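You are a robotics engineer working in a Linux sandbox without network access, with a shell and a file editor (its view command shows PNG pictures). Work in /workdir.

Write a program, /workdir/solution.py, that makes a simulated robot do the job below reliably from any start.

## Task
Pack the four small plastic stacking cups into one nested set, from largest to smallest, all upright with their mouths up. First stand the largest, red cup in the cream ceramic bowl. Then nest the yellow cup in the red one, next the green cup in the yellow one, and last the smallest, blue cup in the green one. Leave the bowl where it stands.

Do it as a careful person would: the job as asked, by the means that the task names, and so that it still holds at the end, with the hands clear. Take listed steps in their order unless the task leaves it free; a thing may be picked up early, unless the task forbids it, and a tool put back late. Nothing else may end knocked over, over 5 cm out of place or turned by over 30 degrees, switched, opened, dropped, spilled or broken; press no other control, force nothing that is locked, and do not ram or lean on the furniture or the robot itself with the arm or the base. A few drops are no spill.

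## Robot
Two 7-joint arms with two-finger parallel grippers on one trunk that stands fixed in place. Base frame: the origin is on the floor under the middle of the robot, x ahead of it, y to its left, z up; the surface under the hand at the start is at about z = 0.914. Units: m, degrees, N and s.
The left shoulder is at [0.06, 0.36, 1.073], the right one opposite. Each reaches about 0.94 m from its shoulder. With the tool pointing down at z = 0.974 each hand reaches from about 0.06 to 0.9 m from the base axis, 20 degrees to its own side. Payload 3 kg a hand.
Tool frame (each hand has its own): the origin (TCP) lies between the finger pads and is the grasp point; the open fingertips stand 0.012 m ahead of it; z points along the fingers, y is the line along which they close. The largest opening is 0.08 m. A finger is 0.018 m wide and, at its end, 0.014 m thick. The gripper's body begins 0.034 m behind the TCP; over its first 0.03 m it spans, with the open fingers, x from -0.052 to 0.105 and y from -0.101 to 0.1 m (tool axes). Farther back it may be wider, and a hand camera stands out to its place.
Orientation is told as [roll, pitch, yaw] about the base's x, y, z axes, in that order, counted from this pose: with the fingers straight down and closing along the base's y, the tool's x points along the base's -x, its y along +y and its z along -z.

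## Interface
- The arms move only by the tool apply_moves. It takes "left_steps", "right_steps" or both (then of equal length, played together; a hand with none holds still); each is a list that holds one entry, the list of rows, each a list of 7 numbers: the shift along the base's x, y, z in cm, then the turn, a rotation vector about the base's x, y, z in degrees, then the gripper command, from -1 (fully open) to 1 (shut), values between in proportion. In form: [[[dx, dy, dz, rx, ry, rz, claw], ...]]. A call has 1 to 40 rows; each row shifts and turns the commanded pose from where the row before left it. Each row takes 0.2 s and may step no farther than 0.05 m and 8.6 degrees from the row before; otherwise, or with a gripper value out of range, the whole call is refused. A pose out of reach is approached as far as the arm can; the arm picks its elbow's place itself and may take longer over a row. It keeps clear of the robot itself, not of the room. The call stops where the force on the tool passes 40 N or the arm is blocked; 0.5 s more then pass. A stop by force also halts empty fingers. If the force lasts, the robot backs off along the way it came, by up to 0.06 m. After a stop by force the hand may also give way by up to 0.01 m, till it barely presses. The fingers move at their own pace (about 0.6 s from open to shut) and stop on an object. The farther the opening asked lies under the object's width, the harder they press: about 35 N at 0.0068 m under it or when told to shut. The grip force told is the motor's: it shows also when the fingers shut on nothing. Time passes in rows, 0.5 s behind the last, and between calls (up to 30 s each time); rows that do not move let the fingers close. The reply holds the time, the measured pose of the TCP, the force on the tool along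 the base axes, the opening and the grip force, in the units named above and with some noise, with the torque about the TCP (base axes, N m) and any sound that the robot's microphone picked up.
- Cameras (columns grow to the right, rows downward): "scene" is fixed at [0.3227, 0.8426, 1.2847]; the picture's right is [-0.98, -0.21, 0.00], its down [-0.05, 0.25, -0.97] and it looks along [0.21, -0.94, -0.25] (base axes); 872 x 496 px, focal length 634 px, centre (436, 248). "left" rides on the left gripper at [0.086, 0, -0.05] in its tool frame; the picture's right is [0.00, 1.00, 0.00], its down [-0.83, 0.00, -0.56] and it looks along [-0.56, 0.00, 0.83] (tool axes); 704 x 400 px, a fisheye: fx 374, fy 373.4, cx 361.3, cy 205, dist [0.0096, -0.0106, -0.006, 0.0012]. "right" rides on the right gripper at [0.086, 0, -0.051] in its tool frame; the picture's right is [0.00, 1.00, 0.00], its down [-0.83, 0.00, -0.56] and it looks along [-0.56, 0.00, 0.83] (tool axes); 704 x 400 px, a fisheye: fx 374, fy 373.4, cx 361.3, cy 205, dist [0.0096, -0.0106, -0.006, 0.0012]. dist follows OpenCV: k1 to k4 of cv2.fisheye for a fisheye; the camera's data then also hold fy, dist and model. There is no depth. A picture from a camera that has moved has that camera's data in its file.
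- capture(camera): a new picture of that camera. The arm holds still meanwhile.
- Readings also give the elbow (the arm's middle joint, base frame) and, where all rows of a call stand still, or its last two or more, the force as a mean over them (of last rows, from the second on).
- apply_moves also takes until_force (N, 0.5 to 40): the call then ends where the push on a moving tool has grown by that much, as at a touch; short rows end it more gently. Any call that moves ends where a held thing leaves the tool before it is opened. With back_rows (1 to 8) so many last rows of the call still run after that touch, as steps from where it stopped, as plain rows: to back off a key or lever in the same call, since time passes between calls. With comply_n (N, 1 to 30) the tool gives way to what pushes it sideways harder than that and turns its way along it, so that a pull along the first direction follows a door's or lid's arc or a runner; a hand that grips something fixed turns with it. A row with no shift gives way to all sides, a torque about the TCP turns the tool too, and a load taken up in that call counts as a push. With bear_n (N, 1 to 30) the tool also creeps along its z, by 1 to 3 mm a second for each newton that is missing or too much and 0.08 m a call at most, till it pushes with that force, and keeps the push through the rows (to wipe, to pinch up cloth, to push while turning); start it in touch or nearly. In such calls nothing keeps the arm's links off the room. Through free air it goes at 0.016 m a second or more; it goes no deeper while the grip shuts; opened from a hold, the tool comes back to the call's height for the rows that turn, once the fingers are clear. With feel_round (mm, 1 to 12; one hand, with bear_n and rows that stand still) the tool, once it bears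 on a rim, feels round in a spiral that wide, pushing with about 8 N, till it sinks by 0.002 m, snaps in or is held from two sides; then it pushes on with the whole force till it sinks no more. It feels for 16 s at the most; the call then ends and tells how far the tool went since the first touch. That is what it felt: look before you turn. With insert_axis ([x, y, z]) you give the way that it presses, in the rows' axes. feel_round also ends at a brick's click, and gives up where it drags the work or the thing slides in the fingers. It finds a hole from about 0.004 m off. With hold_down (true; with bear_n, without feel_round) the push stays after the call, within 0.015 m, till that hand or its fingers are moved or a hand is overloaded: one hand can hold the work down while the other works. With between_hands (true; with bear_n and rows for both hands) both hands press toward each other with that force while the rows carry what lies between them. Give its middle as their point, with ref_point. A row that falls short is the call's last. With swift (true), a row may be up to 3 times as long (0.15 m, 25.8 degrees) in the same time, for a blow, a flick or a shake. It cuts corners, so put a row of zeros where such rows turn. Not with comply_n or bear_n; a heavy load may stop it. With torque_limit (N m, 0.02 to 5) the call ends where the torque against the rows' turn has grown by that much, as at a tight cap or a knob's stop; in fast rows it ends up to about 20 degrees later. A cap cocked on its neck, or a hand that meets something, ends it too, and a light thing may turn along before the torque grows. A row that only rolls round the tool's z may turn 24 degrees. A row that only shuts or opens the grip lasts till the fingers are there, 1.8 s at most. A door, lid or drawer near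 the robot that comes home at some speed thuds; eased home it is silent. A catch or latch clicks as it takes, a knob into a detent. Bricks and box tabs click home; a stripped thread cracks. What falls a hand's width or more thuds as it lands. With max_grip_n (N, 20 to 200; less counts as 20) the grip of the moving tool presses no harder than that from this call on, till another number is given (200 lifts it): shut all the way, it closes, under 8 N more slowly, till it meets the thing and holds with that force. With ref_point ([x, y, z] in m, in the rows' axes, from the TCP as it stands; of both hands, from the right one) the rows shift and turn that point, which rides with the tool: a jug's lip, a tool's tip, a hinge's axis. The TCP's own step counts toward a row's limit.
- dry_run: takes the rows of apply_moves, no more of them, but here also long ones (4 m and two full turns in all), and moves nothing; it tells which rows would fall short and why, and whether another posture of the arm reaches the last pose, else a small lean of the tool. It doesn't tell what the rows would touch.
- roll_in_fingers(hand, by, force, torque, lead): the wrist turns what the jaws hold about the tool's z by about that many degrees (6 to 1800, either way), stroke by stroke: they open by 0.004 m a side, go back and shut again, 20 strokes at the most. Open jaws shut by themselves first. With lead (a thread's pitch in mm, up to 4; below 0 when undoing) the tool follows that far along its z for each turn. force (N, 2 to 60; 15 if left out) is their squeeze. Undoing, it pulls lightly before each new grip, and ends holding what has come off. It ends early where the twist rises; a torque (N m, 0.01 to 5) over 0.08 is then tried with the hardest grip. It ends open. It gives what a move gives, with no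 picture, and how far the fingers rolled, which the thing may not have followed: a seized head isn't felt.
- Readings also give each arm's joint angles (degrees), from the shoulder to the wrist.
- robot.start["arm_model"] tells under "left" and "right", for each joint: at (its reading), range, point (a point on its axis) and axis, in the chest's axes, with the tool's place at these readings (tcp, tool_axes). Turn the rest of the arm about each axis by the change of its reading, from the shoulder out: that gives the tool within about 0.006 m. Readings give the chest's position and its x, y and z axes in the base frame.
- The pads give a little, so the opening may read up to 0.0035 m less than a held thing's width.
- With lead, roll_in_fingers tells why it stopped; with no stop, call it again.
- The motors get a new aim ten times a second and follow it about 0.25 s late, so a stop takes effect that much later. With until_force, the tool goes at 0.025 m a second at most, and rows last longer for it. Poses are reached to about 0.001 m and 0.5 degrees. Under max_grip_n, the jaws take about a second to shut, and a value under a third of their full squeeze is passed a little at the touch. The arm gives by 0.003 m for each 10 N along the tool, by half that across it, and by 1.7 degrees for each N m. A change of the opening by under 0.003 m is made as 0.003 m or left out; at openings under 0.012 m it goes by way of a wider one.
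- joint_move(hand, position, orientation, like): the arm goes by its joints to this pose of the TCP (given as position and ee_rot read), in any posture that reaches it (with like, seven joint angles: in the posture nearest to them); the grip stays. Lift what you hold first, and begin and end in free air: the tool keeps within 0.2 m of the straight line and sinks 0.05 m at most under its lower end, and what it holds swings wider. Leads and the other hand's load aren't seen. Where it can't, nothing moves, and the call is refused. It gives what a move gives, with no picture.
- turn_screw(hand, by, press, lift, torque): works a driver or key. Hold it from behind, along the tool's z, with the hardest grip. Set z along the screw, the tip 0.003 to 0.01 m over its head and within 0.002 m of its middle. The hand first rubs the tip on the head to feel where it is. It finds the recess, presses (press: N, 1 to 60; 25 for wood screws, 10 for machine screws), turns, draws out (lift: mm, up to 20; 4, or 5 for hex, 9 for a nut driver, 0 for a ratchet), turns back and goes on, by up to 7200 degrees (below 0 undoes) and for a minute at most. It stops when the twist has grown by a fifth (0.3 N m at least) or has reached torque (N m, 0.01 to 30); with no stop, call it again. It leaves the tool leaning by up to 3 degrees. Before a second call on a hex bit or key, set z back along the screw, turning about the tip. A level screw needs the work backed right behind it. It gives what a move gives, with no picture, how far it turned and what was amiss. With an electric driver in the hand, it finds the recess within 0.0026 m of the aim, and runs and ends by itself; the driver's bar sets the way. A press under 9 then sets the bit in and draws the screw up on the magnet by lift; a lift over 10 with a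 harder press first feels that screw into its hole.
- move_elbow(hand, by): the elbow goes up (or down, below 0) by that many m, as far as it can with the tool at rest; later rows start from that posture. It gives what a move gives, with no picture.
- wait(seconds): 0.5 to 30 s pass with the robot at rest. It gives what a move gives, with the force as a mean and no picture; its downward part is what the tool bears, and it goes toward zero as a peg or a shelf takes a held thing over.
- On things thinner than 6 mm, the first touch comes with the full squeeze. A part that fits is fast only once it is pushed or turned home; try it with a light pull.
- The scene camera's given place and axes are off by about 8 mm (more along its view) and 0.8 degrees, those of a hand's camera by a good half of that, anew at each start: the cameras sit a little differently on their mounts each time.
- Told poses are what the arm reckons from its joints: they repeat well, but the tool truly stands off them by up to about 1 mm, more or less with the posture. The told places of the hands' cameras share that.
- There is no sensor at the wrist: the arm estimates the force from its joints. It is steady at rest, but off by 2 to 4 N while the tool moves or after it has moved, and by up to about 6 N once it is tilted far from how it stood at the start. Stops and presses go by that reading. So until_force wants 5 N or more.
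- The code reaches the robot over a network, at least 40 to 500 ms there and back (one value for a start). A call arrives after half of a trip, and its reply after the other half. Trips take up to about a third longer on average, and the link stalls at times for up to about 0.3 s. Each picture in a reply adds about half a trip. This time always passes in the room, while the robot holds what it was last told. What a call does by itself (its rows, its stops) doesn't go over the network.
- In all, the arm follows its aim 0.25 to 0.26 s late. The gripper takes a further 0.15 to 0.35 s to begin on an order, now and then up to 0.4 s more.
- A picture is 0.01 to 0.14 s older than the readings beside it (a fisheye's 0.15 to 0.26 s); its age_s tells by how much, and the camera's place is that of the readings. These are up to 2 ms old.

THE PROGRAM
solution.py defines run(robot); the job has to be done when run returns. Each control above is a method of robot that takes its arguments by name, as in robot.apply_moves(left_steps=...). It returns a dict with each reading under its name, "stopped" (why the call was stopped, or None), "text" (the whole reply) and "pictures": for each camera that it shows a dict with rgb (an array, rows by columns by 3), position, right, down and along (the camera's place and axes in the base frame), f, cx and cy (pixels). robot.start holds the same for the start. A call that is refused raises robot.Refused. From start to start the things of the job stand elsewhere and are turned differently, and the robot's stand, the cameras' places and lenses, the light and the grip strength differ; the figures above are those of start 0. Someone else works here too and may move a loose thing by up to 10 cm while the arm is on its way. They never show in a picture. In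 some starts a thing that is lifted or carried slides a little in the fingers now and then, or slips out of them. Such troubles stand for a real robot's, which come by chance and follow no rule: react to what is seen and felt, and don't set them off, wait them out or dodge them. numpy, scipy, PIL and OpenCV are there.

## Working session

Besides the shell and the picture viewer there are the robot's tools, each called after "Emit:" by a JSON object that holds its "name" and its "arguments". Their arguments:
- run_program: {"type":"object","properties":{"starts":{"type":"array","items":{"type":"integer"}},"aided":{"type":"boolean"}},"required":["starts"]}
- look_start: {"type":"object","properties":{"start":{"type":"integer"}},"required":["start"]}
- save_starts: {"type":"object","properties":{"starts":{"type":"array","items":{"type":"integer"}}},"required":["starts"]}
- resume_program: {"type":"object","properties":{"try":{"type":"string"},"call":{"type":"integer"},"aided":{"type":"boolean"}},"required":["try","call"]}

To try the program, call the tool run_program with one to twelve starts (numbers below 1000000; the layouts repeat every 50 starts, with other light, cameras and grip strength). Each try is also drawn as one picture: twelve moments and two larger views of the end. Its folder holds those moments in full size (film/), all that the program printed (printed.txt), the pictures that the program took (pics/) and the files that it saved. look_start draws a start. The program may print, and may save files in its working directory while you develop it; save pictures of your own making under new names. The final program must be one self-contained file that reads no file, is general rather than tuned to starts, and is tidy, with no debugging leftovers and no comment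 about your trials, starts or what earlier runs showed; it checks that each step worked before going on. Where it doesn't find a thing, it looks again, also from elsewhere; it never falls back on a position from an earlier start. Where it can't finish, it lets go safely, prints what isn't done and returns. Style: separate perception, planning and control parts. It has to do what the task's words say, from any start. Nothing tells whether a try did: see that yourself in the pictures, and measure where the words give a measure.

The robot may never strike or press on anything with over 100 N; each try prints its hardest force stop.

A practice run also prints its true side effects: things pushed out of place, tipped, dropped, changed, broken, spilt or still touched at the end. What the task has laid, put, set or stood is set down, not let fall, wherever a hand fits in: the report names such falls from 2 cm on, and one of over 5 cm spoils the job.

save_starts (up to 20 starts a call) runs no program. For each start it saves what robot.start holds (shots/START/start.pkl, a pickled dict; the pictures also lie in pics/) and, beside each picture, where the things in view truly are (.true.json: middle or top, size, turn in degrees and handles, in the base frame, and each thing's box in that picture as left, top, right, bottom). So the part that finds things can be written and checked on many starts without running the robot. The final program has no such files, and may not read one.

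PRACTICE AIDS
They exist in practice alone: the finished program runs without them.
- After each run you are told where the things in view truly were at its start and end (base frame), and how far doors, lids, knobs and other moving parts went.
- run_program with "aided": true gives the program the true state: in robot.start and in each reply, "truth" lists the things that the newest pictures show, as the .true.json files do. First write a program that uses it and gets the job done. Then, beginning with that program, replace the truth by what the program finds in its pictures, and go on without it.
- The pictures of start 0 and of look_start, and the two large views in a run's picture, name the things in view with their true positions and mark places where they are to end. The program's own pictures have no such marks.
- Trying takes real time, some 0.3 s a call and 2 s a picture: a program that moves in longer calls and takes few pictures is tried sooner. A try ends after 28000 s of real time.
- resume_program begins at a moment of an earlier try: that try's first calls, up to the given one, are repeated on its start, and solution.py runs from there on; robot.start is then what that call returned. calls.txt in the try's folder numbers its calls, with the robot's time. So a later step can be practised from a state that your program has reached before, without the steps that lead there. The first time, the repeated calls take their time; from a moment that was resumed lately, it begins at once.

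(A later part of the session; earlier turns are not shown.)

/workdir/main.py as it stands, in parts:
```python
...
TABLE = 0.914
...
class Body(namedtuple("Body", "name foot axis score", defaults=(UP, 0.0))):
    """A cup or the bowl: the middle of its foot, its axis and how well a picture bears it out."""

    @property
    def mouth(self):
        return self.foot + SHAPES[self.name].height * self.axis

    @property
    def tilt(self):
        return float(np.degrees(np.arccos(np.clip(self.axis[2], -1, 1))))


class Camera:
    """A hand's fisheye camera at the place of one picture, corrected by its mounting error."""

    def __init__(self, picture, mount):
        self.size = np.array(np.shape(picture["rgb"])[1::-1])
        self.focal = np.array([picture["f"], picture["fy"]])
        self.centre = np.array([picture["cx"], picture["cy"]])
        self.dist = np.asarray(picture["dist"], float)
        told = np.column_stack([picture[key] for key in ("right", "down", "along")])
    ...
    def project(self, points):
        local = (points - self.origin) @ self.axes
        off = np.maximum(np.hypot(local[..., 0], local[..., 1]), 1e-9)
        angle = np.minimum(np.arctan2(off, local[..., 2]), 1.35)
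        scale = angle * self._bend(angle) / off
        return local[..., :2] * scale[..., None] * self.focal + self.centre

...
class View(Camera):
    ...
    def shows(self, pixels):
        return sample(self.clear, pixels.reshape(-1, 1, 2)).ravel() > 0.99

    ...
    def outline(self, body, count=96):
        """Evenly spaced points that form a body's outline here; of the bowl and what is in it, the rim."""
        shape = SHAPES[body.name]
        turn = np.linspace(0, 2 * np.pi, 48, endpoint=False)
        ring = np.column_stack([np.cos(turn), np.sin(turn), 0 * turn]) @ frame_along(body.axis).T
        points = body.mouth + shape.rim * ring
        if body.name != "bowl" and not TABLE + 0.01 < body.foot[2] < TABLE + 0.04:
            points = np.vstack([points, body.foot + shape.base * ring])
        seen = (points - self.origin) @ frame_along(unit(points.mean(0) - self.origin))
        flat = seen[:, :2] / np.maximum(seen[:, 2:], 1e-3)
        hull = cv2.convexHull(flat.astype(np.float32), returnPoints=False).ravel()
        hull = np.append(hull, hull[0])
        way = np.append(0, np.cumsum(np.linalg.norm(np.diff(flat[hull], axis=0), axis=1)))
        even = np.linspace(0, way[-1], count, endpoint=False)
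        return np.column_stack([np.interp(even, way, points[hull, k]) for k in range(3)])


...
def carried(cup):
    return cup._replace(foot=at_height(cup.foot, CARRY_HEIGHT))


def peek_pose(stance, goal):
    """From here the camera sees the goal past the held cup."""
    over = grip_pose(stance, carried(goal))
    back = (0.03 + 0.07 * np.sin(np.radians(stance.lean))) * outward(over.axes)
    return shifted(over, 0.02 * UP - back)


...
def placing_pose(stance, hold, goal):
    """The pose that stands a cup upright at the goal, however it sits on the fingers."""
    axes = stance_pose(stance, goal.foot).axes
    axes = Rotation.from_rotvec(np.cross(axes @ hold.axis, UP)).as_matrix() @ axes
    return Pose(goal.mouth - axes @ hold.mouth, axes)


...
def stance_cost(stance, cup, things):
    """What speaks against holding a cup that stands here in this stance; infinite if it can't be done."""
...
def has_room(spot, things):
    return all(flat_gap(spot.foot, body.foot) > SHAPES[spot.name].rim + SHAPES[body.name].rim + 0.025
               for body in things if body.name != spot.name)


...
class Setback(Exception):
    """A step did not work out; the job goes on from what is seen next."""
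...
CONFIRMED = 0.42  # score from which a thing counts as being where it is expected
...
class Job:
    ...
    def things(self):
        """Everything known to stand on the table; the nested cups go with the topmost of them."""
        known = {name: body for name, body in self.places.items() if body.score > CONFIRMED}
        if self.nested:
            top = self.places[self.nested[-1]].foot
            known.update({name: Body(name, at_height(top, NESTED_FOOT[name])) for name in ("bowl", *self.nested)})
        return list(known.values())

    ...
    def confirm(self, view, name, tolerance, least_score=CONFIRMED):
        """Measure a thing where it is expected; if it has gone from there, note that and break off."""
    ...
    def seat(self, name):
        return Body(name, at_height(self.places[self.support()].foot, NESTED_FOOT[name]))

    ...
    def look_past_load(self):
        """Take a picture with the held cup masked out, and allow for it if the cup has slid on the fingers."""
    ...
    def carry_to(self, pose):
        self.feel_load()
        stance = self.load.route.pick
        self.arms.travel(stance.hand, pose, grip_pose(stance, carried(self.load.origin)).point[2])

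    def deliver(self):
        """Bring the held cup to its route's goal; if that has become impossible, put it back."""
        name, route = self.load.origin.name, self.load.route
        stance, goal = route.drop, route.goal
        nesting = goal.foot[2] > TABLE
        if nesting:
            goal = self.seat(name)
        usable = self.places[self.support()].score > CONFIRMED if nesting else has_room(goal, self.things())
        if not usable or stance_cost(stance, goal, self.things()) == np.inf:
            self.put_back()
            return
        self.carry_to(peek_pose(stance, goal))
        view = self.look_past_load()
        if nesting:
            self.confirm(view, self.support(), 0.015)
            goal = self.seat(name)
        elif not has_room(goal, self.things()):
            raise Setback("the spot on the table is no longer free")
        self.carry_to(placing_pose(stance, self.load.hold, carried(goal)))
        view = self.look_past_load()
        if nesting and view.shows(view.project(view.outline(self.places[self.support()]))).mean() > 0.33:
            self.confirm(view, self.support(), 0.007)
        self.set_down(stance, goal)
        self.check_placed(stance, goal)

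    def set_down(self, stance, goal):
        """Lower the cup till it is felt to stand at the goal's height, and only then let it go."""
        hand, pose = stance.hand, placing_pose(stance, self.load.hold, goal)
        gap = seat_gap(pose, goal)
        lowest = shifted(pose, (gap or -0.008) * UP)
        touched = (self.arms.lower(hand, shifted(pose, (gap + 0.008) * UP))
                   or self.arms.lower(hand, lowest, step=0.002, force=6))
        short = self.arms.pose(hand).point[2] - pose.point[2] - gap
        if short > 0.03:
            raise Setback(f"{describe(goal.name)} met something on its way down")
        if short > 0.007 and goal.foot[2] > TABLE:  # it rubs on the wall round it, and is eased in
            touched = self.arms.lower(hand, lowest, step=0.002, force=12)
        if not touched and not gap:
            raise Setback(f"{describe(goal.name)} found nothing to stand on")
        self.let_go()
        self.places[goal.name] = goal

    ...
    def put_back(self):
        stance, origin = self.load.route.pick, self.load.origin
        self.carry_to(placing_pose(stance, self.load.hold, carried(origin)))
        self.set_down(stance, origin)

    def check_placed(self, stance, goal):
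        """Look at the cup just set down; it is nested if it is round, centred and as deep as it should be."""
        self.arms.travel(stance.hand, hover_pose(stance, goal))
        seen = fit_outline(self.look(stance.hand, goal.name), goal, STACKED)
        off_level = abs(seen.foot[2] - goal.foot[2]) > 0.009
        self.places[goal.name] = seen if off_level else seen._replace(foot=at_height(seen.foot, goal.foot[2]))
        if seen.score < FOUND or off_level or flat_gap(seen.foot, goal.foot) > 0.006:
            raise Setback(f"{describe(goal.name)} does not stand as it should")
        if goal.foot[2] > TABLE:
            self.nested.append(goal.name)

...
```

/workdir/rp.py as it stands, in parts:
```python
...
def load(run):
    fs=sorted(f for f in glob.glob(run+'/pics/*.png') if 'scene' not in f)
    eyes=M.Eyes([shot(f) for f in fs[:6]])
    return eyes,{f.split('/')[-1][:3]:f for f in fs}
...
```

```bash
cd /workdir && python3 - <<'E'
s=open('main.py').read()
def rep(a,b):
    global s
    assert s.count(a)==1,(s.count(a),a)
    s=s.replace(a,b)
rep(s[s.index("    def deliver(self"):s.index("    def set_down(self")],'''    def deliver(self):
        """Bring the held cup to its route's goal; if that has become impossible, put it back."""
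        stance, goal = self.load.route.drop, self.load.route.goal
        if is_nested(goal):
            goal, usable = self.seat(goal.name), self.places[self.support()].score > CONFIRMED
        else:
            usable = has_room(goal, self.things())
        if not usable or stance_cost(stance, goal, self.things()) == np.inf:
            self.put_back()
            return
        goal = self.approach_seat(stance, goal) if is_nested(goal) else self.approach_spot(stance, goal)
        self.set_down(stance, goal)
        self.check_placed(stance, goal)

    def approach_seat(self, stance, seat):
        """Bring the cup over what it goes into, measuring that from the side and again from above."""
        self.carry_to(peek_pose(stance, seat))
        support = self.confirm(self.look_past_load(), self.support(), 0.015)
        first = self.seat(seat.name)
        self.carry_to(placing_pose(stance, self.load.hold, carried(first)))
        view = self.look_past_load()
        if view.shows(view.project(view.outline(support))).mean() > 0.33:
            self.confirm(view, support.name, 0.007)
        return first._replace(foot=(first.foot + self.seat(seat.name).foot) / 2)

    def approach_spot(self, stance, spot):
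        """Bring the cup over a spot on the table, making sure on the way that it is still free."""
        self.carry_to(peek_pose(stance, spot))
        self.look_past_load()
        if not has_room(spot, self.things()):
            raise Setback("the spot on the table is no longer free")
        self.carry_to(placing_pose(stance, self.load.hold, carried(spot)))
        return spot

''')
rep('''        if short > 0.007 and goal.foot[2] > TABLE:''','''        if short > 0.007 and is_nested(goal):''')
rep('''        if goal.foot[2] > TABLE:
            self.nested''','''        if is_nested(goal):
            self.nested''')
rep('''        if body.name != "bowl" and not TABLE + 0.01 < body.foot[2] < TABLE + 0.04:''','''        if body.name != "bowl" and not is_nested(body):''')
rep('''class Camera:''','''def is_nested(cup):
    """Whether a cup's foot is as high as it is in the bowl or in another cup there."""
    return TABLE + 0.01 < cup.foot[2] < TABLE + 0.04


class Camera:''')
rep('''    @property
    def tilt(self):
        return float(np.degrees(np.arccos(np.clip(self.axis[2], -1, 1))))

''','')
open('main.py','w').write(s)
E
grep -n "tilt" main.py; python3 -m pyflakes main.py 2>&1 | head; awk 'length>120' main.py; wc -l main.py; sed -n '/^# The job/,$p' main.py
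```

```text
python3.13: No module named pyflakes
954 main.py
# The job
# ---------------------------------------------------------------------------------------------

# The cup on the fingers: where it goes, where it came from, how it sits and a view of it sitting so.
Load = namedtuple("Load", "route origin hold view")

FOUND = 0.7  # score from which a search counts a thing as found
CONFIRMED = 0.42  # score from which a thing counts as being where it is expected
MOST_SETBACKS = 16


class Job:
    """Finds, carries and checks one cup after another, and goes on from what it sees after a setback."""

    def __init__(self, robot):
        self.arms = Arms(robot)
        self.eyes = None
        self.places = {}  # where each thing was last seen; a low score means that it has to be found again
        self.nested = []
        self.load = None
        self.attempts = Counter()  # per cup and stance, so that one that keeps failing gives way to another

    def work(self):
        self.survey()
        setbacks = 0
        while len(self.nested) < len(CUPS):
            try:
                if self.load is None:
                    self.pick(CUPS[len(self.nested)])
                self.deliver()
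            except Setback as setback:
                print(f"Setback: {setback}.")
                setbacks += 1
                if setbacks > MOST_SETBACKS:
                    raise DeadEnd(f"too many setbacks, the last being that {setback}") from setback

    # Looking

    def survey(self):
        shots = [self.arms.shoot(hand, self.arms.readings["pictures"]) for hand in SIDES]
        for left, right in zip(survey_poses("left"), survey_poses("right")):
            with suppress(Setback):  # a picture from short of the pose serves as well
                self.arms.move(left=left, right=right)
            shots += [self.arms.shoot(hand) for hand in SIDES]
        self.eyes = Eyes(shots)
        views = [self.eyes.view(shot) for shot in shots]
        self.places = {name: body for name in SHAPES if (body := find_thing(views, name)) and body.score > FOUND}

    def look(self, hand, attending):
        """Take a picture, and note the places of the loose cups in it other than the one attended to."""
        view = self.eyes.view(self.arms.shoot(hand))
        for name in CUPS[len(self.nested):]:
            if name != attending and (cup := find_thing([view], name)) and cup.score > FOUND:
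                self.places[name] = cup
        return view

    def things(self):
        """Everything known to stand on the table; the nested cups go with the topmost of them."""
        known = {name: body for name, body in self.places.items() if body.score > CONFIRMED}
        if self.nested:
            top = self.places[self.nested[-1]].foot
            known.update({name: Body(name, at_height(top, NESTED_FOOT[name])) for name in ("bowl", *self.nested)})
        return list(known.values())

    def support(self):
        """The name of what the next cup goes into."""
        return self.nested[-1] if self.nested else "bowl"

    def locate(self, name):
        """Where a thing is; one that isn't known for sure is searched for from above."""
        last = self.places.get(name)
        if last and last.score > CONFIRMED:
            return last
        levels = [NESTED_FOOT[name]] if name == self.support() else [TABLE, NESTED_FOOT[name]]
        views = []
        for hand, pose in lookouts(last and last.foot):
            self.arms.travel(hand, pose)
            views.append(self.look(hand, name))
            found = [body for level in levels if (body := find_thing(views, name, level))
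                     and body.score > FOUND and (level == levels[0] or self.is_over_support(body))]
            if found:
                self.places[name] = found[-1]
                return found[-1]
        raise DeadEnd(f"{describe(name)} is nowhere to be seen upright")

    def is_over_support(self, cup):
        support = self.places.get(self.support())
        return support is not None and flat_gap(cup.foot, support.foot) < 0.03

    def confirm(self, view, name, tolerance, least_score=CONFIRMED):
        """Measure a thing where it is expected; if it has gone from there, note that and break off."""
        expected = self.places[name]
        seen = fit_outline(view, expected)
        if seen.score <= least_score:
            elsewhere = find_thing([view], name, expected.foot[2])
            seen = elsewhere if elsewhere and elsewhere.score > FOUND else expected._replace(score=0.0)
        self.places[name] = seen
        if seen.score <= least_score or flat_gap(seen.foot, expected.foot) > tolerance:
            raise Setback(f"{describe(name)} does not stand where it was expected")
        return seen

    # Taking a cup

    def seat(self, name):
        return Body(name, at_height(self.places[self.support()].foot, NESTED_FOOT[name]))

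    def choose_route(self, cup):
        routes = plan_routes(cup, self.seat(cup.name), self.things(), self.eyes.bare_table)
        routes.sort(key=lambda route: route.cost + 2 * self.attempts[cup.name, route.pick] ** 2)
        for route in routes[:12]:
            self.arms.make_way_for(route.pick.hand)
            self.arms.rise(route.pick.hand, EMPTY_HEIGHT)
            if self.arms.can_reach(route.pick.hand, route_poses(route, cup)):
                self.attempts[cup.name, route.pick] += 1
                return route
        raise DeadEnd(f"no hand can take {describe(cup.name)} to its place")

    def pick(self, name):
        self.locate(self.support())
        route = self.choose_route(self.locate(name))
        stance, hand, touch = route.pick, route.pick.hand, TOUCH_OPENING[name]
        self.arms.asked_opening[hand] = max(0.0, touch - 0.02)
        self.arms.travel(hand, hover_pose(stance, self.places[name]))
        cup = self.confirm(self.look(hand, name), name, 0.015, FOUND)
        if stance_cost(stance, cup, self.things()) == np.inf:
            raise Setback(f"the hand has no room at {describe(name)}")
        self.arms.move(**{hand: shifted(grip_pose(stance, cup), 0.025 * UP)})
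        self.confirm(self.look(hand, name), name, 0.004)
        grip = grip_pose(stance, cup)
        if self.arms.lower(hand, grip) or not self.arms.is_at(hand, grip):
            raise Setback(f"the fingers did not get into {describe(name)}")
        self.arms.set_opening(hand, touch - 0.001)
        self.arms.set_opening(hand, touch + 0.006)
        self.load = Load(route, cup, hold_of(cup, grip), self.look(hand, name))

    # Carrying it and setting it down

    def cup_in_hand(self):
        return held_cup(self.load.origin.name, self.load.hold, self.arms.pose(self.load.route.pick.hand))

    def feel_load(self):
        cup = self.cup_in_hand()
        if not self.arms.is_bearing_on_wall(self.load.route.pick.hand):
            self.let_go()
            self.places[cup.name] = Body(cup.name, at_height(cup.foot, TABLE))
            raise Setback(f"{describe(cup.name)} is not on the fingers")

    def look_past_load(self):
        """Take a picture with the held cup masked out, and allow for it if the cup has slid on the fingers."""
        self.feel_load()
        hand, name = self.load.route.pick.hand, self.load.origin.name
        view = self.look(hand, name)
        if slid := find_slide(self.load.view, view, self.cup_in_hand()):
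            print(f"Note: {describe(name)} has slid on the fingers.")
            self.load = self.load._replace(hold=hold_of(slid, self.arms.pose(hand)), view=view)
        view.hide(self.cup_in_hand())
        return view

    def carry_to(self, pose):
        self.feel_load()
        stance = self.load.route.pick
        self.arms.travel(stance.hand, pose, grip_pose(stance, carried(self.load.origin)).point[2])

    def deliver(self):
        """Bring the held cup to its route's goal; if that has become impossible, put it back."""
        stance, goal = self.load.route.drop, self.load.route.goal
        if is_nested(goal):
            goal, usable = self.seat(goal.name), self.places[self.support()].score > CONFIRMED
        else:
            usable = has_room(goal, self.things())
        if not usable or stance_cost(stance, goal, self.things()) == np.inf:
            self.put_back()
            return
        goal = self.approach_seat(stance, goal) if is_nested(goal) else self.approach_spot(stance, goal)
        self.set_down(stance, goal)
        self.check_placed(stance, goal)

    def approach_seat(self, stance, seat):
        """Bring the cup over what it goes into, measuring that from the side and again from above."""
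        self.carry_to(peek_pose(stance, seat))
        support = self.confirm(self.look_past_load(), self.support(), 0.015)
        first = self.seat(seat.name)
        self.carry_to(placing_pose(stance, self.load.hold, carried(first)))
        view = self.look_past_load()
        if view.shows(view.project(view.outline(support))).mean() > 0.33:
            self.confirm(view, support.name, 0.007)
        return first._replace(foot=(first.foot + self.seat(seat.name).foot) / 2)

    def approach_spot(self, stance, spot):
        """Bring the cup over a spot on the table, making sure on the way that it is still free."""
        self.carry_to(peek_pose(stance, spot))
        self.look_past_load()
        if not has_room(spot, self.things()):
            raise Setback("the spot on the table is no longer free")
        self.carry_to(placing_pose(stance, self.load.hold, carried(spot)))
        return spot

    def set_down(self, stance, goal):
        """Lower the cup till it is felt to stand at the goal's height, and only then let it go."""
        hand, pose = stance.hand, placing_pose(stance, self.load.hold, goal)
        gap = seat_gap(pose, goal)
        lowest = shifted(pose, (gap or -0.008) * UP)
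        touched = (self.arms.lower(hand, shifted(pose, (gap + 0.008) * UP))
                   or self.arms.lower(hand, lowest, step=0.002, force=6))
        short = self.arms.pose(hand).point[2] - pose.point[2] - gap
        if short > 0.03:
            raise Setback(f"{describe(goal.name)} met something on its way down")
        if short > 0.007 and is_nested(goal):  # it rubs on the wall round it, and is eased in
            touched = self.arms.lower(hand, lowest, step=0.002, force=12)
        if not touched and not gap:
            raise Setback(f"{describe(goal.name)} found nothing to stand on")
        self.let_go()
        self.places[goal.name] = goal

    def let_go(self):
        self.arms.set_opening(self.load.route.pick.hand, TOUCH_OPENING[self.load.origin.name] - 0.012)
        self.load = None

    def put_back(self):
        stance, origin = self.load.route.pick, self.load.origin
        self.carry_to(placing_pose(stance, self.load.hold, carried(origin)))
        self.set_down(stance, origin)

    def check_placed(self, stance, goal):
        """Look at the cup just set down; it is nested if it is round, centred and as deep as it should be."""
        self.arms.travel(stance.hand, hover_pose(stance, goal))
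        seen = fit_outline(self.look(stance.hand, goal.name), goal, STACKED)
        off_level = abs(seen.foot[2] - goal.foot[2]) > 0.009
        self.places[goal.name] = seen if off_level else seen._replace(foot=at_height(seen.foot, goal.foot[2]))
        if seen.score < FOUND or off_level or flat_gap(seen.foot, goal.foot) > 0.006:
            raise Setback(f"{describe(goal.name)} does not stand as it should")
        if is_nested(goal):
            self.nested.append(goal.name)

    def withdraw(self):
        """Set down whatever is still held, and take both hands clear."""
        for step in (self.put_back, self.put_down_here):
            if self.load:
                with suppress(Setback):
                    step()
        for hand in SIDES:
            with suppress(Setback):
                self.arms.rest(hand)

    def put_down_here(self):
        hand = self.load.route.pick.hand
        self.arms.lower(hand, shifted(self.arms.pose(hand), (TABLE - 0.008 - self.cup_in_hand().foot[2]) * UP))
        self.let_go()


def describe(name):
    return "the bowl" if name == "bowl" else f"the {name} cup"


def run(robot):
    job = Job(robot)
    try:
        job.work()
    except (DeadEnd, Setback) as reason:
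        print(f"Not done: {reason}. Cups not nested: {', '.join(CUPS[len(job.nested):])}.")
    else:
        print("All four cups are nested in the bowl.")
    finally:
        job.withdraw()
```

```bash
cd /workdir && cat mk.sh && wc -l main.py && sed -n 1,330p main.py
```

```text
#!/bin/sh
cat /workdir/main.py /workdir/devtail.py > /workdir/solution.py
954 main.py
"""Nest four stacking cups, largest first, in a bowl.

A finger does not fit between the walls of two nested cups, so each cup is taken from
inside, by spreading the fingers in its mouth. That lets it be set right down.
Lengths are in metres and angles in degrees, in the robot's base frame.
"""
from collections import Counter, namedtuple
from contextlib import suppress

import cv2
import numpy as np
from scipy.optimize import least_squares
from scipy.signal import fftconvolve
from scipy.spatial.transform import Rotation

Shape = namedtuple("Shape", "rim base height")  # radius at the mouth, radius at the foot, height
Pose = namedtuple("Pose", "point axes")  # of a tool; the columns of axes are its x, y and z

TABLE = 0.914
UP = np.array([0.0, 0.0, 1.0])
CUPS = ("red", "yellow", "green", "blue")
SHAPES = {
    "bowl": Shape(0.0595, 0.030, 0.051),
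    "red": Shape(0.045, 0.0355, 0.068),
    "yellow": Shape(0.039, 0.031, 0.059),
    "green": Shape(0.033, 0.026, 0.050),
    "blue": Shape(0.027, 0.0215, 0.041),
}
NESTED_FOOT = {"bowl": TABLE, "red": TABLE + 0.013, "yellow": TABLE + 0.0175,
               "green": TABLE + 0.021, "blue": TABLE + 0.025}
SIDES = {"left": 1, "right": -1}
SHOULDERS = {hand: np.array([0.06, 0.36 * side, 1.073]) for hand, side in SIDES.items()}


def unit(vector):
    return vector / np.linalg.norm(vector)


def at_height(point, z):
    return np.array([point[0], point[1], z])


def flat_gap(a, b):
    return float(np.linalg.norm((a - b)[:2]))


def frame_along(axis):
    """Three orthogonal columns of which the last is axis."""
    side = unit(np.cross([0, 1, 0] if abs(axis[1]) < 0.8 else [1, 0, 0], axis))
    return np.column_stack([side, np.cross(axis, side), axis])


# ---------------------------------------------------------------------------------------------
# Perception
# ---------------------------------------------------------------------------------------------

class Body(namedtuple("Body", "name foot axis score", defaults=(UP, 0.0))):
    """A cup or the bowl: the middle of its foot, its axis and how well a picture bears it out."""

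    @property
    def mouth(self):
        return self.foot + SHAPES[self.name].height * self.axis


def is_nested(cup):
    """Whether a cup's foot is as high as it is in the bowl or in another cup there."""
    return TABLE + 0.01 < cup.foot[2] < TABLE + 0.04


class Camera:
    """A hand's fisheye camera at the place of one picture, corrected by its mounting error."""

    def __init__(self, picture, mount):
        self.size = np.array(np.shape(picture["rgb"])[1::-1])
        self.focal = np.array([picture["f"], picture["fy"]])
        self.centre = np.array([picture["cx"], picture["cy"]])
        self.dist = np.asarray(picture["dist"], float)
        told = np.column_stack([picture[key] for key in ("right", "down", "along")])
        self.origin = np.asarray(picture["position"]) + told @ mount[:3]
        self.axes = told @ Rotation.from_rotvec(mount[3:]).as_matrix()

    def _bend(self, angle):
        k, square = self.dist, angle * angle
        return 1 + square * (k[0] + square * (k[1] + square * (k[2] + square * k[3])))

    def project(self, points):
        local = (points - self.origin) @ self.axes
        off = np.maximum(np.hypot(local[..., 0], local[..., 1]), 1e-9)
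        angle = np.minimum(np.arctan2(off, local[..., 2]), 1.35)
        scale = angle * self._bend(angle) / off
        return local[..., :2] * scale[..., None] * self.focal + self.centre

    def on_level(self, pixels, z):
        """Where the rays through these pixels meet the level plane at height z."""
        flat = (pixels - self.centre) / self.focal
        bent = angle = np.maximum(np.hypot(flat[..., 0], flat[..., 1]), 1e-9)
        for _ in range(4):
            angle = bent / self._bend(angle)
        rays = np.concatenate([flat * (np.sin(angle) / bent)[..., None], np.cos(angle)[..., None]], -1)
        rays = rays @ self.axes.T
        return self.origin + rays * ((z - self.origin[2]) / np.minimum(rays[..., 2], -1e-3))[..., None]


Shot = namedtuple("Shot", "hand picture tool opening")


def tones(rgb):
    """Per pixel: red over green, green over blue, and brightness, all as logarithms."""
    logs = np.log(cv2.GaussianBlur(np.asarray(rgb, np.float32), (0, 0), 0.8) + 6)
    return np.stack([logs[..., 0] - logs[..., 1], logs[..., 1] - logs[..., 2], logs.mean(2)], -1)


def ramp(values, zero, one):
    return np.clip((values - zero) / (one - zero), 0, 1)


def sample(image, pixels):
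    pixels = pixels.astype(np.float32)
    return cv2.remap(image, pixels[..., 0], pixels[..., 1], cv2.INTER_LINEAR)


def level_grid(step, z):
    """Points that cover the part of the table which the arms can work on."""
    x, y = np.meshgrid(np.arange(0.15, 1.15, step), np.arange(-0.8, 0.8, step), indexing="ij")
    return np.stack([x, y, np.full_like(x, z)], -1)


class View(Camera):
    """A picture with its colours taken relative to the table's and the fingers masked out."""

    def __init__(self, shot, mount, table_tone):
        super().__init__(shot.picture, mount)
        self.tone = (tones(shot.picture["rgb"]) - table_tone).astype(np.float32)
        self.clear = np.zeros(self.tone.shape[:2], np.float32)
        self.clear[3:-3, 3:-3] = 1
        for side in (-1, 1):
            for slices in (((0.014, 0.017), (-0.004, 0.018)), ((-0.004, 0.020), (-0.034, 0.055))):
                corners = np.array([(x, side * (shot.opening / 2 + y), z)
                                    for z, width in slices for y in (-0.003, width) for x in (-0.012, 0.012)])
                self.clear[self.area(shot.tool.point + corners @ shot.tool.axes.T)] = 0

    def area(self, points):
        """Mask of the convex region that these points span in the picture."""
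        mask = np.zeros(self.clear.shape, np.uint8)
        corners = cv2.convexHull(self.project(points).astype(np.float32))
        cv2.fillConvexPoly(mask, np.round(corners).astype(np.int32), 1)
        return mask > 0

    def hide(self, body):
        """Disregard what this body covers."""
        covered = self.area(self.outline(body)).astype(np.uint8)
        self.clear[cv2.dilate(covered, np.ones((17, 17), np.uint8)) > 0] = 0

    def shows(self, pixels):
        return sample(self.clear, pixels.reshape(-1, 1, 2)).ravel() > 0.99

    def faces(self, grid, slant):
        """Which points of a grid are in sight, at less than this angle from straight down."""
        way = grid - self.origin
        steep = np.hypot(way[..., 0], way[..., 1]) < -way[..., 2] * np.tan(np.radians(slant))
        return steep & (sample(self.clear, self.project(grid)) > 0.99)

    def likeness(self, name):
        """From 0 to 1 per pixel: how much it has this thing's colour."""
        warm, gold, light = np.moveaxis(self.tone, -1, 0)
        if name == "red":
            return ramp(warm, 0.15, 0.65) * ramp(gold - 0.2 * warm, 0.3, 0.1)
        if name == "yellow":
            return ramp(gold, 0.2, 0.8) * ramp(warm, 0.45, 0.33) * ramp(warm, -0.25, -0.1)
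        if name == "green":
            return ramp(gold - 1.4 * warm, 0.15, 0.6) * ramp(warm, -0.02, -0.16) * ramp(gold, -0.3, -0.15)
        if name == "blue":
            return ramp(gold + 0.5 * warm, -0.36, -0.6) * ramp(gold, -0.2, -0.3)
        return ramp(gold, -0.02, -0.12) * ramp(light, -0.15, 0.15) * ramp(abs(warm + 0.12), 0.2, 0.1)

    def outline(self, body, count=96):
        """Evenly spaced points that form a body's outline here; of the bowl and what is in it, the rim."""
        shape = SHAPES[body.name]
        turn = np.linspace(0, 2 * np.pi, 48, endpoint=False)
        ring = np.column_stack([np.cos(turn), np.sin(turn), 0 * turn]) @ frame_along(body.axis).T
        points = body.mouth + shape.rim * ring
        if body.name != "bowl" and not is_nested(body):
            points = np.vstack([points, body.foot + shape.base * ring])
        seen = (points - self.origin) @ frame_along(unit(points.mean(0) - self.origin))
        flat = seen[:, :2] / np.maximum(seen[:, 2:], 1e-3)
        hull = cv2.convexHull(flat.astype(np.float32), returnPoints=False).ravel()
        hull = np.append(hull, hull[0])
        way = np.append(0, np.cumsum(np.linalg.norm(np.diff(flat[hull], axis=0), axis=1)))
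        even = np.linspace(0, way[-1], count, endpoint=False)
        return np.column_stack([np.interp(even, way, points[hull, k]) for k in range(3)])


def match_table(shots, step=0.001, half=20, search=18, stride=30):
    """Pixels that show the same speckles of the table, for each pair of shots that overlap."""
    grid = level_grid(step, TABLE)
    views = [View(shot, np.zeros(6), 0) for shot in shots]
    textures, valid = [], []
    for view in views:
        pixels = view.project(grid)
        grey = sample(np.ascontiguousarray(view.tone[..., 2]), pixels)
        fine = cv2.GaussianBlur(grey, (0, 0), 1) - cv2.GaussianBlur(grey, (0, 0), 5)
        textures.append(np.clip(fine, -0.15, 0.15))
        valid.append(cv2.erode(view.faces(grid, 48).astype(np.uint8), np.ones((2 * half + 1,) * 2, np.uint8)))
    wide, matches = half + search, []
    for a, b in zip(*np.triu_indices(len(views), 1)):
        pairs = []
        for i, j in np.argwhere((valid[a] & valid[b])[wide:-wide:stride, wide:-wide:stride]) * stride + wide:
            score = cv2.matchTemplate(textures[b][i - wide:i + wide + 1, j - wide:j + wide + 1],
                                      textures[a][i - half:i + half + 1, j - half:j + half + 1],
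                                      cv2.TM_CCOEFF_NORMED)
            k, m = np.unravel_index(score.argmax(), score.shape)
            if score[k, m] > 0.6 and min(k, m) > 0 and max(k, m) < 2 * search:
                between = [0.5 * (low - high) / min(low - 2 * top + high, -1e-6)
                           for low, top, high in (score[k - 1:k + 2, m], score[k, m - 1:m + 2])]
                shift = (np.array([k, m]) - search + between) * step
                pairs.append((grid[i, j], grid[i, j] + np.append(shift, 0)))
        if pairs:
            here, there = np.swapaxes(pairs, 0, 1)
            matches.append(((shots[a], views[a].project(here)), (shots[b], views[b].project(there))))
    return matches


class Eyes:
    """Both hand cameras, calibrated on overlapping shots of the speckled table."""

    def __init__(self, shots):
        self.table_tone = {
            hand: np.median([tones(shot.picture["rgb"])[20:280:4, 150:550:4] for shot in shots
                             if shot.hand == hand], axis=(0, 1, 2)) for hand in SIDES}
        matches = match_table(shots)
        likely = np.tile([0.004] * 3 + [0.008] * 3, 2)

        def misfits(guess, scale):
            mounts = dict(zip(SIDES, guess.reshape(2, 6)))
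            gaps = []
            for match in matches:
                here, there = (Camera(shot.picture, mounts[shot.hand]).on_level(pixels, TABLE)
                               for shot, pixels in match)
                gaps.append((here - there)[:, :2].ravel() / scale)
            return np.concatenate(gaps + [0.5 * guess / likely])

        guess = np.zeros(12)
        for scale in (0.003, 0.0007):
            guess = least_squares(misfits, guess, loss="cauchy", x_scale=likely, args=(scale,)).x
        self.mounts = dict(zip(SIDES, guess.reshape(2, 6)))
        self.bare_table = np.vstack([np.empty((0, 3))] + [
            Camera(shot.picture, self.mounts[shot.hand]).on_level(pixels, TABLE) for (shot, pixels), _ in matches])

    def view(self, shot):
        return View(shot, self.mounts[shot.hand], self.table_tone[shot.hand])


def find_edges(view, likeness, pixels, reach):
    """Search across an outline for where the thing's colour ends: normals, offsets and successes."""
    along = np.roll(pixels, -1, 0) - np.roll(pixels, 1, 0)
    normals = np.column_stack([along[:, 1], -along[:, 0]])
    normals /= np.maximum(np.linalg.norm(normals, axis=1, keepdims=True), 1e-6)
    normals *= np.sign(np.sum(normals * (pixels - pixels.mean(0))))
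    offsets = np.arange(-reach - 3, reach + 3.1, 0.5)
    probes = pixels[:, None] + offsets[:, None] * normals[:, None]
    kernel = np.array([[1, 2, 3, 4, 4, 3, 0, -3, -4, -4, -3, -2, -1]], np.float32) / 17
    colour, clear = sample(likeness, probes), sample(view.clear, probes) > 0.99
    ending = cv2.filter2D(colour, -1, kernel)[:, 6:-6]
    change = np.linalg.norm(cv2.filter2D(sample(view.tone, probes), -1, kernel) * [1, 1, 0.25], axis=-1)
    strength = ending + 0.6 * np.tanh(change[:, 6:-6] / 0.25) * (1 - colour[:, 12:])
    strength *= clear[:, :-12] & clear[:, 12:]
    return normals, offsets[strength.argmax(1) + 6], view.shows(pixels) & (strength.max(1) > 0.25)


# How far a fit may move a body: x, y and z of its mouth, and its turn about them in radians.
STANDING = np.array([1, 1, 0, 0, 0, 0])
STACKED = np.array([1, 1, 0.01, 0, 0, 0])
HELD = np.array([0.003, 0.003, 0.003, 0.05, 0.05, 0])


def fit_outline(view, body, freedom=STANDING):
    """Move a body till its outline lies on the picture's edges; the score tells how well it does."""
    likeness, total = view.likeness(body.name), np.zeros(6)
    radius = np.ptp(view.project(view.outline(body)), axis=0).mean() / 2
    for share in (0.4, 0.25, 0.12, 0.05):
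        points = view.outline(body)
        pixels, reach = view.project(points), max(3, int(share * radius))
        normals, offsets, found = find_edges(view, likeness, pixels, reach)
        if found.sum() < 12:
            return body._replace(score=0.0)
        motions = [*np.eye(3), *(np.cross(axis, points - body.mouth) for axis in np.eye(3))]
        effects = [np.sum((view.project(points + 1e-4 * motion) - pixels) * normals, 1) for motion in motions]
        slopes, step = 1e4 * np.transpose(effects) * freedom, np.zeros(6)
        for scale in np.geomspace(reach, max(1, reach / 6), 6):
            weighted = slopes.T * found / (1 + ((offsets - slopes @ step) / scale) ** 2) / 9
            step = np.linalg.solve(weighted @ slopes + np.eye(6), weighted @ offsets - total)
        total += step
        shift, turn = np.split(step * freedom, 2)
        axis = Rotation.from_rotvec(turn).apply(body.axis)
        body = Body(body.name, body.mouth + shift - SHAPES[body.name].height * axis, axis)
    on_edge = np.sum(found & (abs(offsets - slopes @ step) < 2 + 0.015 * radius))
    inner = view.area(view.outline(body)) & (view.clear > 0)
    filled = likeness[inner].mean() if inner.any() else 0.0
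    return body._replace(score=on_edge / max(view.shows(pixels).sum(), 0.4 * len(pixels)) * ramp(filled, 0.1, 0.5))


def find_slide(before, view, cup):
    """A held cup as it sits now, if it has slid since an earlier view of it on the fingers; else None.

    Its outer wall mirrors what lies behind it, so the test goes by its fine detail, which is mostly its rim.
    """
    inside = view.area(view.outline(cup)) & (view.clear > 0)
    shades = [either.likeness(cup.name) * np.exp(either.tone[..., 2]) for either in (before, view)]
    then, now = ((shade - cv2.GaussianBlur(shade, (0, 0), 5))[inside] for shade in shades)
    if then @ now > 0.35 * np.linalg.norm(then) * np.linalg.norm(now):
        return None
    seen = fit_outline(view, cup, HELD)
    return seen if seen.score > 0.7 and np.linalg.norm(seen.foot - cup.foot) > 0.004 else None


def colour_patches(view, name):
    """The convex hulls, in pixels, of the larger patches of a cup's colour."""
    mask = ((view.likeness(name) > 0.5) & (view.clear > 0)).astype(np.uint8)
    mask = cv2.morphologyEx(mask, cv2.MORPH_OPEN, np.ones((3, 3), np.uint8))
    contours, _ = cv2.findContours(mask, cv2.RETR_EXTERNAL, cv2.CHAIN_APPROX_SIMPLE)
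    hulls = sorted((cv2.convexHull(contour) for contour in contours), key=cv2.contourArea, reverse=True)
    return [hull for hull in hulls[:6] if cv2.contourArea(hull) > 150]


def overlap(view, body, hull):
    """How nearly a patch and a body's outline cover the same pixels, from 0 to 1."""
    patch = cv2.fillConvexPoly(np.zeros(view.clear.shape, np.uint8), hull, 1) > 0
    model, clear = view.area(view.outline(body)), view.clear > 0
    return np.sum(patch & model & clear) / max(np.sum((patch | model) & clear), 1)
```

```bash
cd /workdir && sed -n 330,660p main.py
```

```text
def within_work_area(point):
    off_the_robot = all(flat_gap(point, shoulder) > 0.24 for shoulder in SHOULDERS.values())
    return off_the_robot and 0.15 < point[0] < 1.1 and abs(point[1]) < 0.75


def find_cups(view, name, level):
    """Everything in a view that has this cup's colour and shape, upright with its foot at this level."""
    cups = []
    for hull in colour_patches(view, name):
        moments = cv2.moments(hull)
        middle = np.array([moments["m10"], moments["m01"]]) / moments["m00"]
        guess = Body(name, at_height(view.on_level(middle, level + 0.7 * SHAPES[name].height), level))
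        if within_work_area(guess.foot) and overlap(view, guess, hull) > 0.3:
            cup = fit_outline(view, guess)
            cups.append(cup._replace(score=cup.score * ramp(overlap(view, cup, hull), 0.5, 0.85)))
    return cups


def find_bowls(view, step=0.002):
    """Places where a sharp circle of the bowl's size, at its rim's height, encloses a pale area."""
    shape = SHAPES["bowl"]
    grid = level_grid(step, TABLE + shape.height)
    pixels = view.project(grid)
    clear = view.faces(grid, 62).astype(np.float32)
    pale = sample(view.likeness("bowl"), pixels)
    shade = sample(view.tone[..., 2] - 2 * view.tone[..., 1], pixels)
    slope = (cv2.Sobel(shade, -1, 0, 1) + 1j * cv2.Sobel(shade, -1, 1, 0)) / 8
    doubled = slope ** 2 / (abs(slope) ** 2 + 0.03 ** 2)
    span = np.arange(-34, 35) * step
    offset = span[:, None] + 1j * span
    disc = (abs(offset) < shape.rim - 0.006).astype(float)
    ring = np.exp(-0.5 * ((abs(offset) - shape.rim + 0.001) / 0.002) ** 2)

    def mean_under(image, weights, kernel):
        seen = np.maximum(fftconvolve(clear, weights, "same"), 0.5 * weights.sum())
        return fftconvolve(image * clear, kernel, "same").real / seen

    score = (mean_under(pale, disc, disc) ** 2
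             * mean_under(doubled, ring, ring * np.exp(-2j * np.angle(offset))))
    bowls = []
    for _ in range(2):
        i, j = np.unravel_index(score.argmax(), score.shape)
        if score[i, j] > 0.1 and within_work_area(grid[i, j]):
            bowl = fit_outline(view, Body("bowl", at_height(grid[i, j], TABLE)))
            bowls.append(bowl._replace(score=bowl.score * ramp(score[i, j], 0.1, 0.45)))
        score[np.linalg.norm(grid - grid[i, j], axis=-1) < shape.rim] = 0
    return bowls


def find_thing(views, name, level=TABLE):
    """The place on which the views agree most, with their scores added up; None without any."""
    seen = [body for view in views
            for body in (find_bowls(view) if name == "bowl" else find_cups(view, name, level))]
    groups = [[other for other in seen if flat_gap(body.foot, other.foot) < 0.025] for body in seen]
    merged = [max(group, key=lambda body: body.score)._replace(score=sum(body.score for body in group))
              for group in groups]
    return max(merged, key=lambda body: body.score, default=None)


# ---------------------------------------------------------------------------------------------
# Planning
# ---------------------------------------------------------------------------------------------

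# The hand points down with its camera on the side away from the shoulder. It leans outward to
# gain reach and swings about the vertical to keep its wide body off the neighbours.
Stance = namedtuple("Stance", "hand lean swing", defaults=(0,))
Route = namedtuple("Route", "cost pick drop goal")  # the stances at both ends, and the cup as it is to end
Hold = namedtuple("Hold", "mouth axis")  # of a held cup, in the tool's frame

FINGERS_DOWN = np.diag([-1.0, 1.0, -1.0])
LEANS = range(0, 45, 4)
SWINGS = (0, 15, -15, 30, 45, 60, 75, 90)
TOUCH_OPENING = {"red": 0.047, "yellow": 0.036, "green": 0.0245, "blue": 0.012}  # fingers meet the wall
EMPTY_HEIGHT = TABLE + 0.131  # an empty hand travels with its TCP at least this high
CARRY_HEIGHT = TABLE + 0.094  # a cup travels with its foot this high
RELAY_COST = 30
HAND_UNDERSIDE = np.array(
    [(x, y, -0.034) for x in (-0.02, 0.02) for y in np.linspace(-0.104, 0.104, 11)]
    + [(x, y, z) for x, z in ((-0.052, -0.046), (0.06, -0.036), (0.105, -0.036)) for y in (-0.03, 0, 0.03)])


def shifted(pose, shift):
    return Pose(pose.point + shift, pose.axes)


def outward(axes):
    return unit(at_height(axes[:, 0], 0))


def turned_axes(yaw, lean):
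    return Rotation.from_euler("yz", [lean, yaw], degrees=True).as_matrix() @ FINGERS_DOWN


def stance_pose(stance, point):
    way = point - SHOULDERS[stance.hand]
    yaw = np.degrees(np.arctan2(way[1], way[0])) + 180 + SIDES[stance.hand] * stance.swing
    return Pose(point, turned_axes(yaw, stance.lean))


def rest_pose(hand):
    return stance_pose(Stance(hand, 10), np.array([0.5, 0.5 * SIDES[hand], TABLE + 0.306]))


def survey_poses(hand):
    """Two quarter turns that bring the camera to the far side, with a look at the table after each."""
    side = SIDES[hand]
    return [Pose(np.array([0.62, 0.27 * side, TABLE + 0.336]), turned_axes(-90 * side, 0)),
            Pose(np.array([0.68, 0.27 * side, TABLE + 0.306]), turned_axes(180, 15))]


def spare_reach(hand, pose):
    """How far the wrist is from its nearest or farthest possible distance to the shoulder."""
    fingers = pose.axes[:, 2]
    way = pose.point - 0.207 * fingers - SHOULDERS[hand]
    distance = np.hypot(way @ fingers, np.linalg.norm(np.cross(way, fingers)) - 0.088)
    return min(0.7194 - distance, distance - 0.213)


def lookouts(near):
    """Hands and high poses from which to search: first over a last known place, then everywhere."""
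    points = [np.array([x, y, TABLE]) for y in (0.15, 0.42, -0.15, -0.42) for x in (0.48, 0.8)]
    if near is not None:
        points = [near] + sorted(points, key=lambda point: flat_gap(point, near))
    for point in points:
        hand = "left" if point[1] > 0 else "right"
        way = at_height(point - SHOULDERS[hand], 0)
        distance = np.clip(np.linalg.norm(way), 0.38, 0.76)
        lean = np.interp(np.linalg.norm(way), [0.4, 0.7, 0.9], [4, 16, 40])
        yield hand, stance_pose(Stance(hand, lean), at_height(SHOULDERS[hand] + distance * unit(way), TABLE + 0.27))


def grip_pose(stance, cup):
    """The fingertips just inside the mouth, where they spread against the wall."""
    axes, lean = stance_pose(stance, cup.foot).axes, np.radians(stance.lean)
    depth = 0.012 - 0.003 * stance.lean / 35
    tips = cup.mouth - depth * UP + 0.4 * (depth + 0.009 * np.sin(lean)) * np.tan(lean) * outward(axes)
    return Pose(tips - 0.012 * axes[:, 2], axes)


def hover_pose(stance, cup):
    """From here the camera sees the whole of a cup's mouth past the empty fingers."""
    grip = grip_pose(stance, cup)
    back = (0.012 + 0.06 * np.sin(np.radians(stance.lean))) * outward(grip.axes)
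    return Pose(at_height(grip.point - back, max(EMPTY_HEIGHT, grip.point[2] + 0.085)), grip.axes)


def carried(cup):
    return cup._replace(foot=at_height(cup.foot, CARRY_HEIGHT))


def peek_pose(stance, goal):
    """From here the camera sees the goal past the held cup."""
    over = grip_pose(stance, carried(goal))
    back = (0.03 + 0.07 * np.sin(np.radians(stance.lean))) * outward(over.axes)
    return shifted(over, 0.02 * UP - back)


def hold_of(cup, tool):
    return Hold((cup.mouth - tool.point) @ tool.axes, cup.axis @ tool.axes)


def held_cup(name, hold, tool):
    axis = tool.axes @ hold.axis
    return Body(name, tool.point + tool.axes @ hold.mouth - SHAPES[name].height * axis, axis)


def placing_pose(stance, hold, goal):
    """The pose that stands a cup upright at the goal, however it sits on the fingers."""
    axes = stance_pose(stance, goal.foot).axes
    axes = Rotation.from_rotvec(np.cross(axes @ hold.axis, UP)).as_matrix() @ axes
    return Pose(goal.mouth - axes @ hold.mouth, axes)


def seat_gap(pose, goal):
    """How far above its seat a cup must be let go so that the hand stays off the red cup's rim."""
    if goal.foot[2] <= NESTED_FOOT["red"]:
        return 0.0
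    lowest = (pose.point + pose.axes @ [-0.02, 0, -0.034])[2]
    return max(0.0, NESTED_FOOT["red"] + SHAPES["red"].height + 0.005 - lowest)


def clearance(pose, obstacles):
    """The least distance from the hand and the forearm to these things, taken as cylinders."""
    wrist = pose.point + pose.axes @ [-0.088, 0, -0.207] - 0.055 * UP
    forearm = wrist + np.outer([0.04, 0, -0.05, -0.1], outward(pose.axes))
    points = np.vstack([pose.point + HAND_UNDERSIDE @ pose.axes.T, forearm])
    return min((np.maximum(np.linalg.norm((points - body.mouth)[:, :2], axis=1) - SHAPES[body.name].rim,
                           points[:, 2] - body.mouth[2]).min() for body in obstacles), default=1.0)


def stance_cost(stance, cup, things):
    """What speaks against holding a cup that stands here in this stance; infinite if it can't be done."""
    grip = grip_pose(stance, cup)
    spare = min(spare_reach(stance.hand, pose) for pose in (grip, grip_pose(stance, carried(cup))))
    neighbours = [body for body in things if body.name != cup.name and flat_gap(body.foot, cup.foot) > 0.03]
    if spare < -0.004 or clearance(grip, neighbours) < 0.006:
        return np.inf
    return (0.5 * abs(stance.lean - 12) + 0.15 * abs(stance.swing) + 400 * max(0.0, 0.02 - spare)
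            + 4000 * seat_gap(grip, cup) + flat_gap(cup.foot, SHOULDERS[stance.hand]))


def best_stance(hand, lean, cup, things):
    return min((stance_cost(Stance(hand, lean, swing), cup, things), Stance(hand, lean, swing)) for swing in SWINGS)


def direct_routes(cup, goal, things):
    """The ways for one hand to carry a cup upright to a goal, best first."""
    routes = []
    for hand in SIDES:
        for lean in LEANS:
            (first, pick), (second, drop) = (best_stance(hand, lean, end, things) for end in (cup, goal))
            if first + second < np.inf:
                routes.append(Route(first + second, pick, drop, goal))
    return sorted(routes, key=lambda route: route.cost)


def has_room(spot, things):
    return all(flat_gap(spot.foot, body.foot) > SHAPES[spot.name].rim + SHAPES[body.name].rim + 0.025
               for body in things if body.name != spot.name)


def relay_spots(cup, things, bare_table, count=8):
    """Free places for a cup, with table seen all round, as near as may be to the middle of both arms' reach."""
    middle = np.array([0.64, 0, TABLE])
    spots = []
    for point in sorted(level_grid(0.04, TABLE).reshape(-1, 3), key=lambda point: flat_gap(point, middle))[:150]:
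        x, y, _ = (bare_table - point).T
        distances = np.hypot(x, y)
        ring = (distances > 0.085) & (distances < 0.17)
        sectors = set(np.floor(np.degrees(np.arctan2(y, x))[ring] / 30))
        if len(sectors) == 12 and np.sum(distances < 0.045) >= 4 and has_room(Body(cup.name, point), things):
            spots.append(Body(cup.name, point))
    return spots[:count]


def plan_routes(cup, seat, things, bare_table):
    """Routes that bring a cup to its seat, or to a spot from where it is easier to take on; best first."""
    routes = direct_routes(cup, seat, things)
    if not routes or routes[0].cost > RELAY_COST:
        for spot in relay_spots(cup, things, bare_table):
            there, onward = direct_routes(cup, spot, things), direct_routes(spot, seat, things)
            if there and onward:
                routes.append(there[0]._replace(cost=there[0].cost + onward[0].cost + RELAY_COST / 3))
    return sorted(routes, key=lambda route: route.cost)


def route_poses(route, cup):
    """The corners of the way that a hand takes along a route."""
    return [hover_pose(route.pick, cup), grip_pose(route.pick, cup), grip_pose(route.pick, carried(cup)),
            peek_pose(route.drop, route.goal), grip_pose(route.drop, carried(route.goal)),
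            grip_pose(route.drop, route.goal)]


# ---------------------------------------------------------------------------------------------
# Control
# ---------------------------------------------------------------------------------------------

class Setback(Exception):
    """A step did not work out; the job goes on from what is seen next."""


class DeadEnd(Exception):
    """The job cannot be finished."""


def offset_between(start, end):
    """The shift in metres and the rotation vector in degrees from one pose to another."""
    return end.point - start.point, Rotation.from_matrix(end.axes @ start.axes.T).as_rotvec(degrees=True)


class Arms:
    """Straight moves of the two hands, each checked against the readings."""

    def __init__(self, robot):
        self.robot, self.readings = robot, robot.start
        self.asked_opening = {hand: 0.08 for hand in SIDES}

    def pose(self, hand):
        turn = Rotation.from_euler("xyz", self.readings[hand + "_ee_rot"], degrees=True)
        return Pose(np.array(self.readings[hand + "_position"], float), turn.as_matrix() @ FINGERS_DOWN)

    def opening(self, hand):
        return self.readings[hand + "_grip_width"]

    def is_at(self, hand, pose):
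        shift, turn = offset_between(self.pose(hand), pose)
        return np.linalg.norm(shift) < 0.006 and np.linalg.norm(turn) < 3

    def is_bearing_on_wall(self, hand):
        """Spread fingers stop short of the opening asked only while a cup is round them."""
        return self.asked_opening[hand] - self.opening(hand) > 0.0015

    def shoot(self, hand, pictures=None):
        pictures = pictures or self.robot.capture(camera=hand)["pictures"]
        return Shot(hand, pictures[hand], self.pose(hand), self.opening(hand))

    def _rows(self, hand, start, end, count):
        shift, turn = offset_between(start, end)
        return [[*map(float, 100 * shift / count), *map(float, turn / count),
                 1 - 2 * self.asked_opening[hand] / 0.08]] * count

    def _count(self, hand, goal, step):
        shift, turn = offset_between(self.pose(hand), goal)
        return int(min(40, max(np.linalg.norm(shift) / step, np.linalg.norm(turn) / 8) + 1))

    def _play(self, goals, step, **options):
        count = max(self._count(hand, goal, step) for hand, goal in goals.items())
        rows = {hand + "_steps": [self._rows(hand, self.pose(hand), goal, count)] for hand, goal in goals.items()}
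        try:
            self.readings = self.robot.apply_moves(**rows, **options)
        except self.robot.Refused as refusal:
            raise Setback(f"a move was refused: {refusal}") from refusal
        return self.readings["stopped"]

    def move(self, step=0.04, **goals):
        """Take one hand or both straight to their goals, given by the hands' names."""
        stopped = self._play(goals, step)
        if not all(self.is_at(hand, goal) for hand, goal in goals.items()):
            raise Setback(f"a hand did not arrive: {stopped or 'out of reach'}")

    def lower(self, hand, goal, step=0.01, force=8):
        """Go slowly toward the goal and tell whether a touch ended the move."""
        return bool(self._play({hand: goal}, step, until_force=force))

    def rise(self, hand, height):
        pose = self.pose(hand)
        if pose.point[2] < height - 0.005:
            self._play({hand: Pose(at_height(pose.point, height), pose.axes)}, 0.02)
            if self.pose(hand).point[2] < height - 0.012:
```

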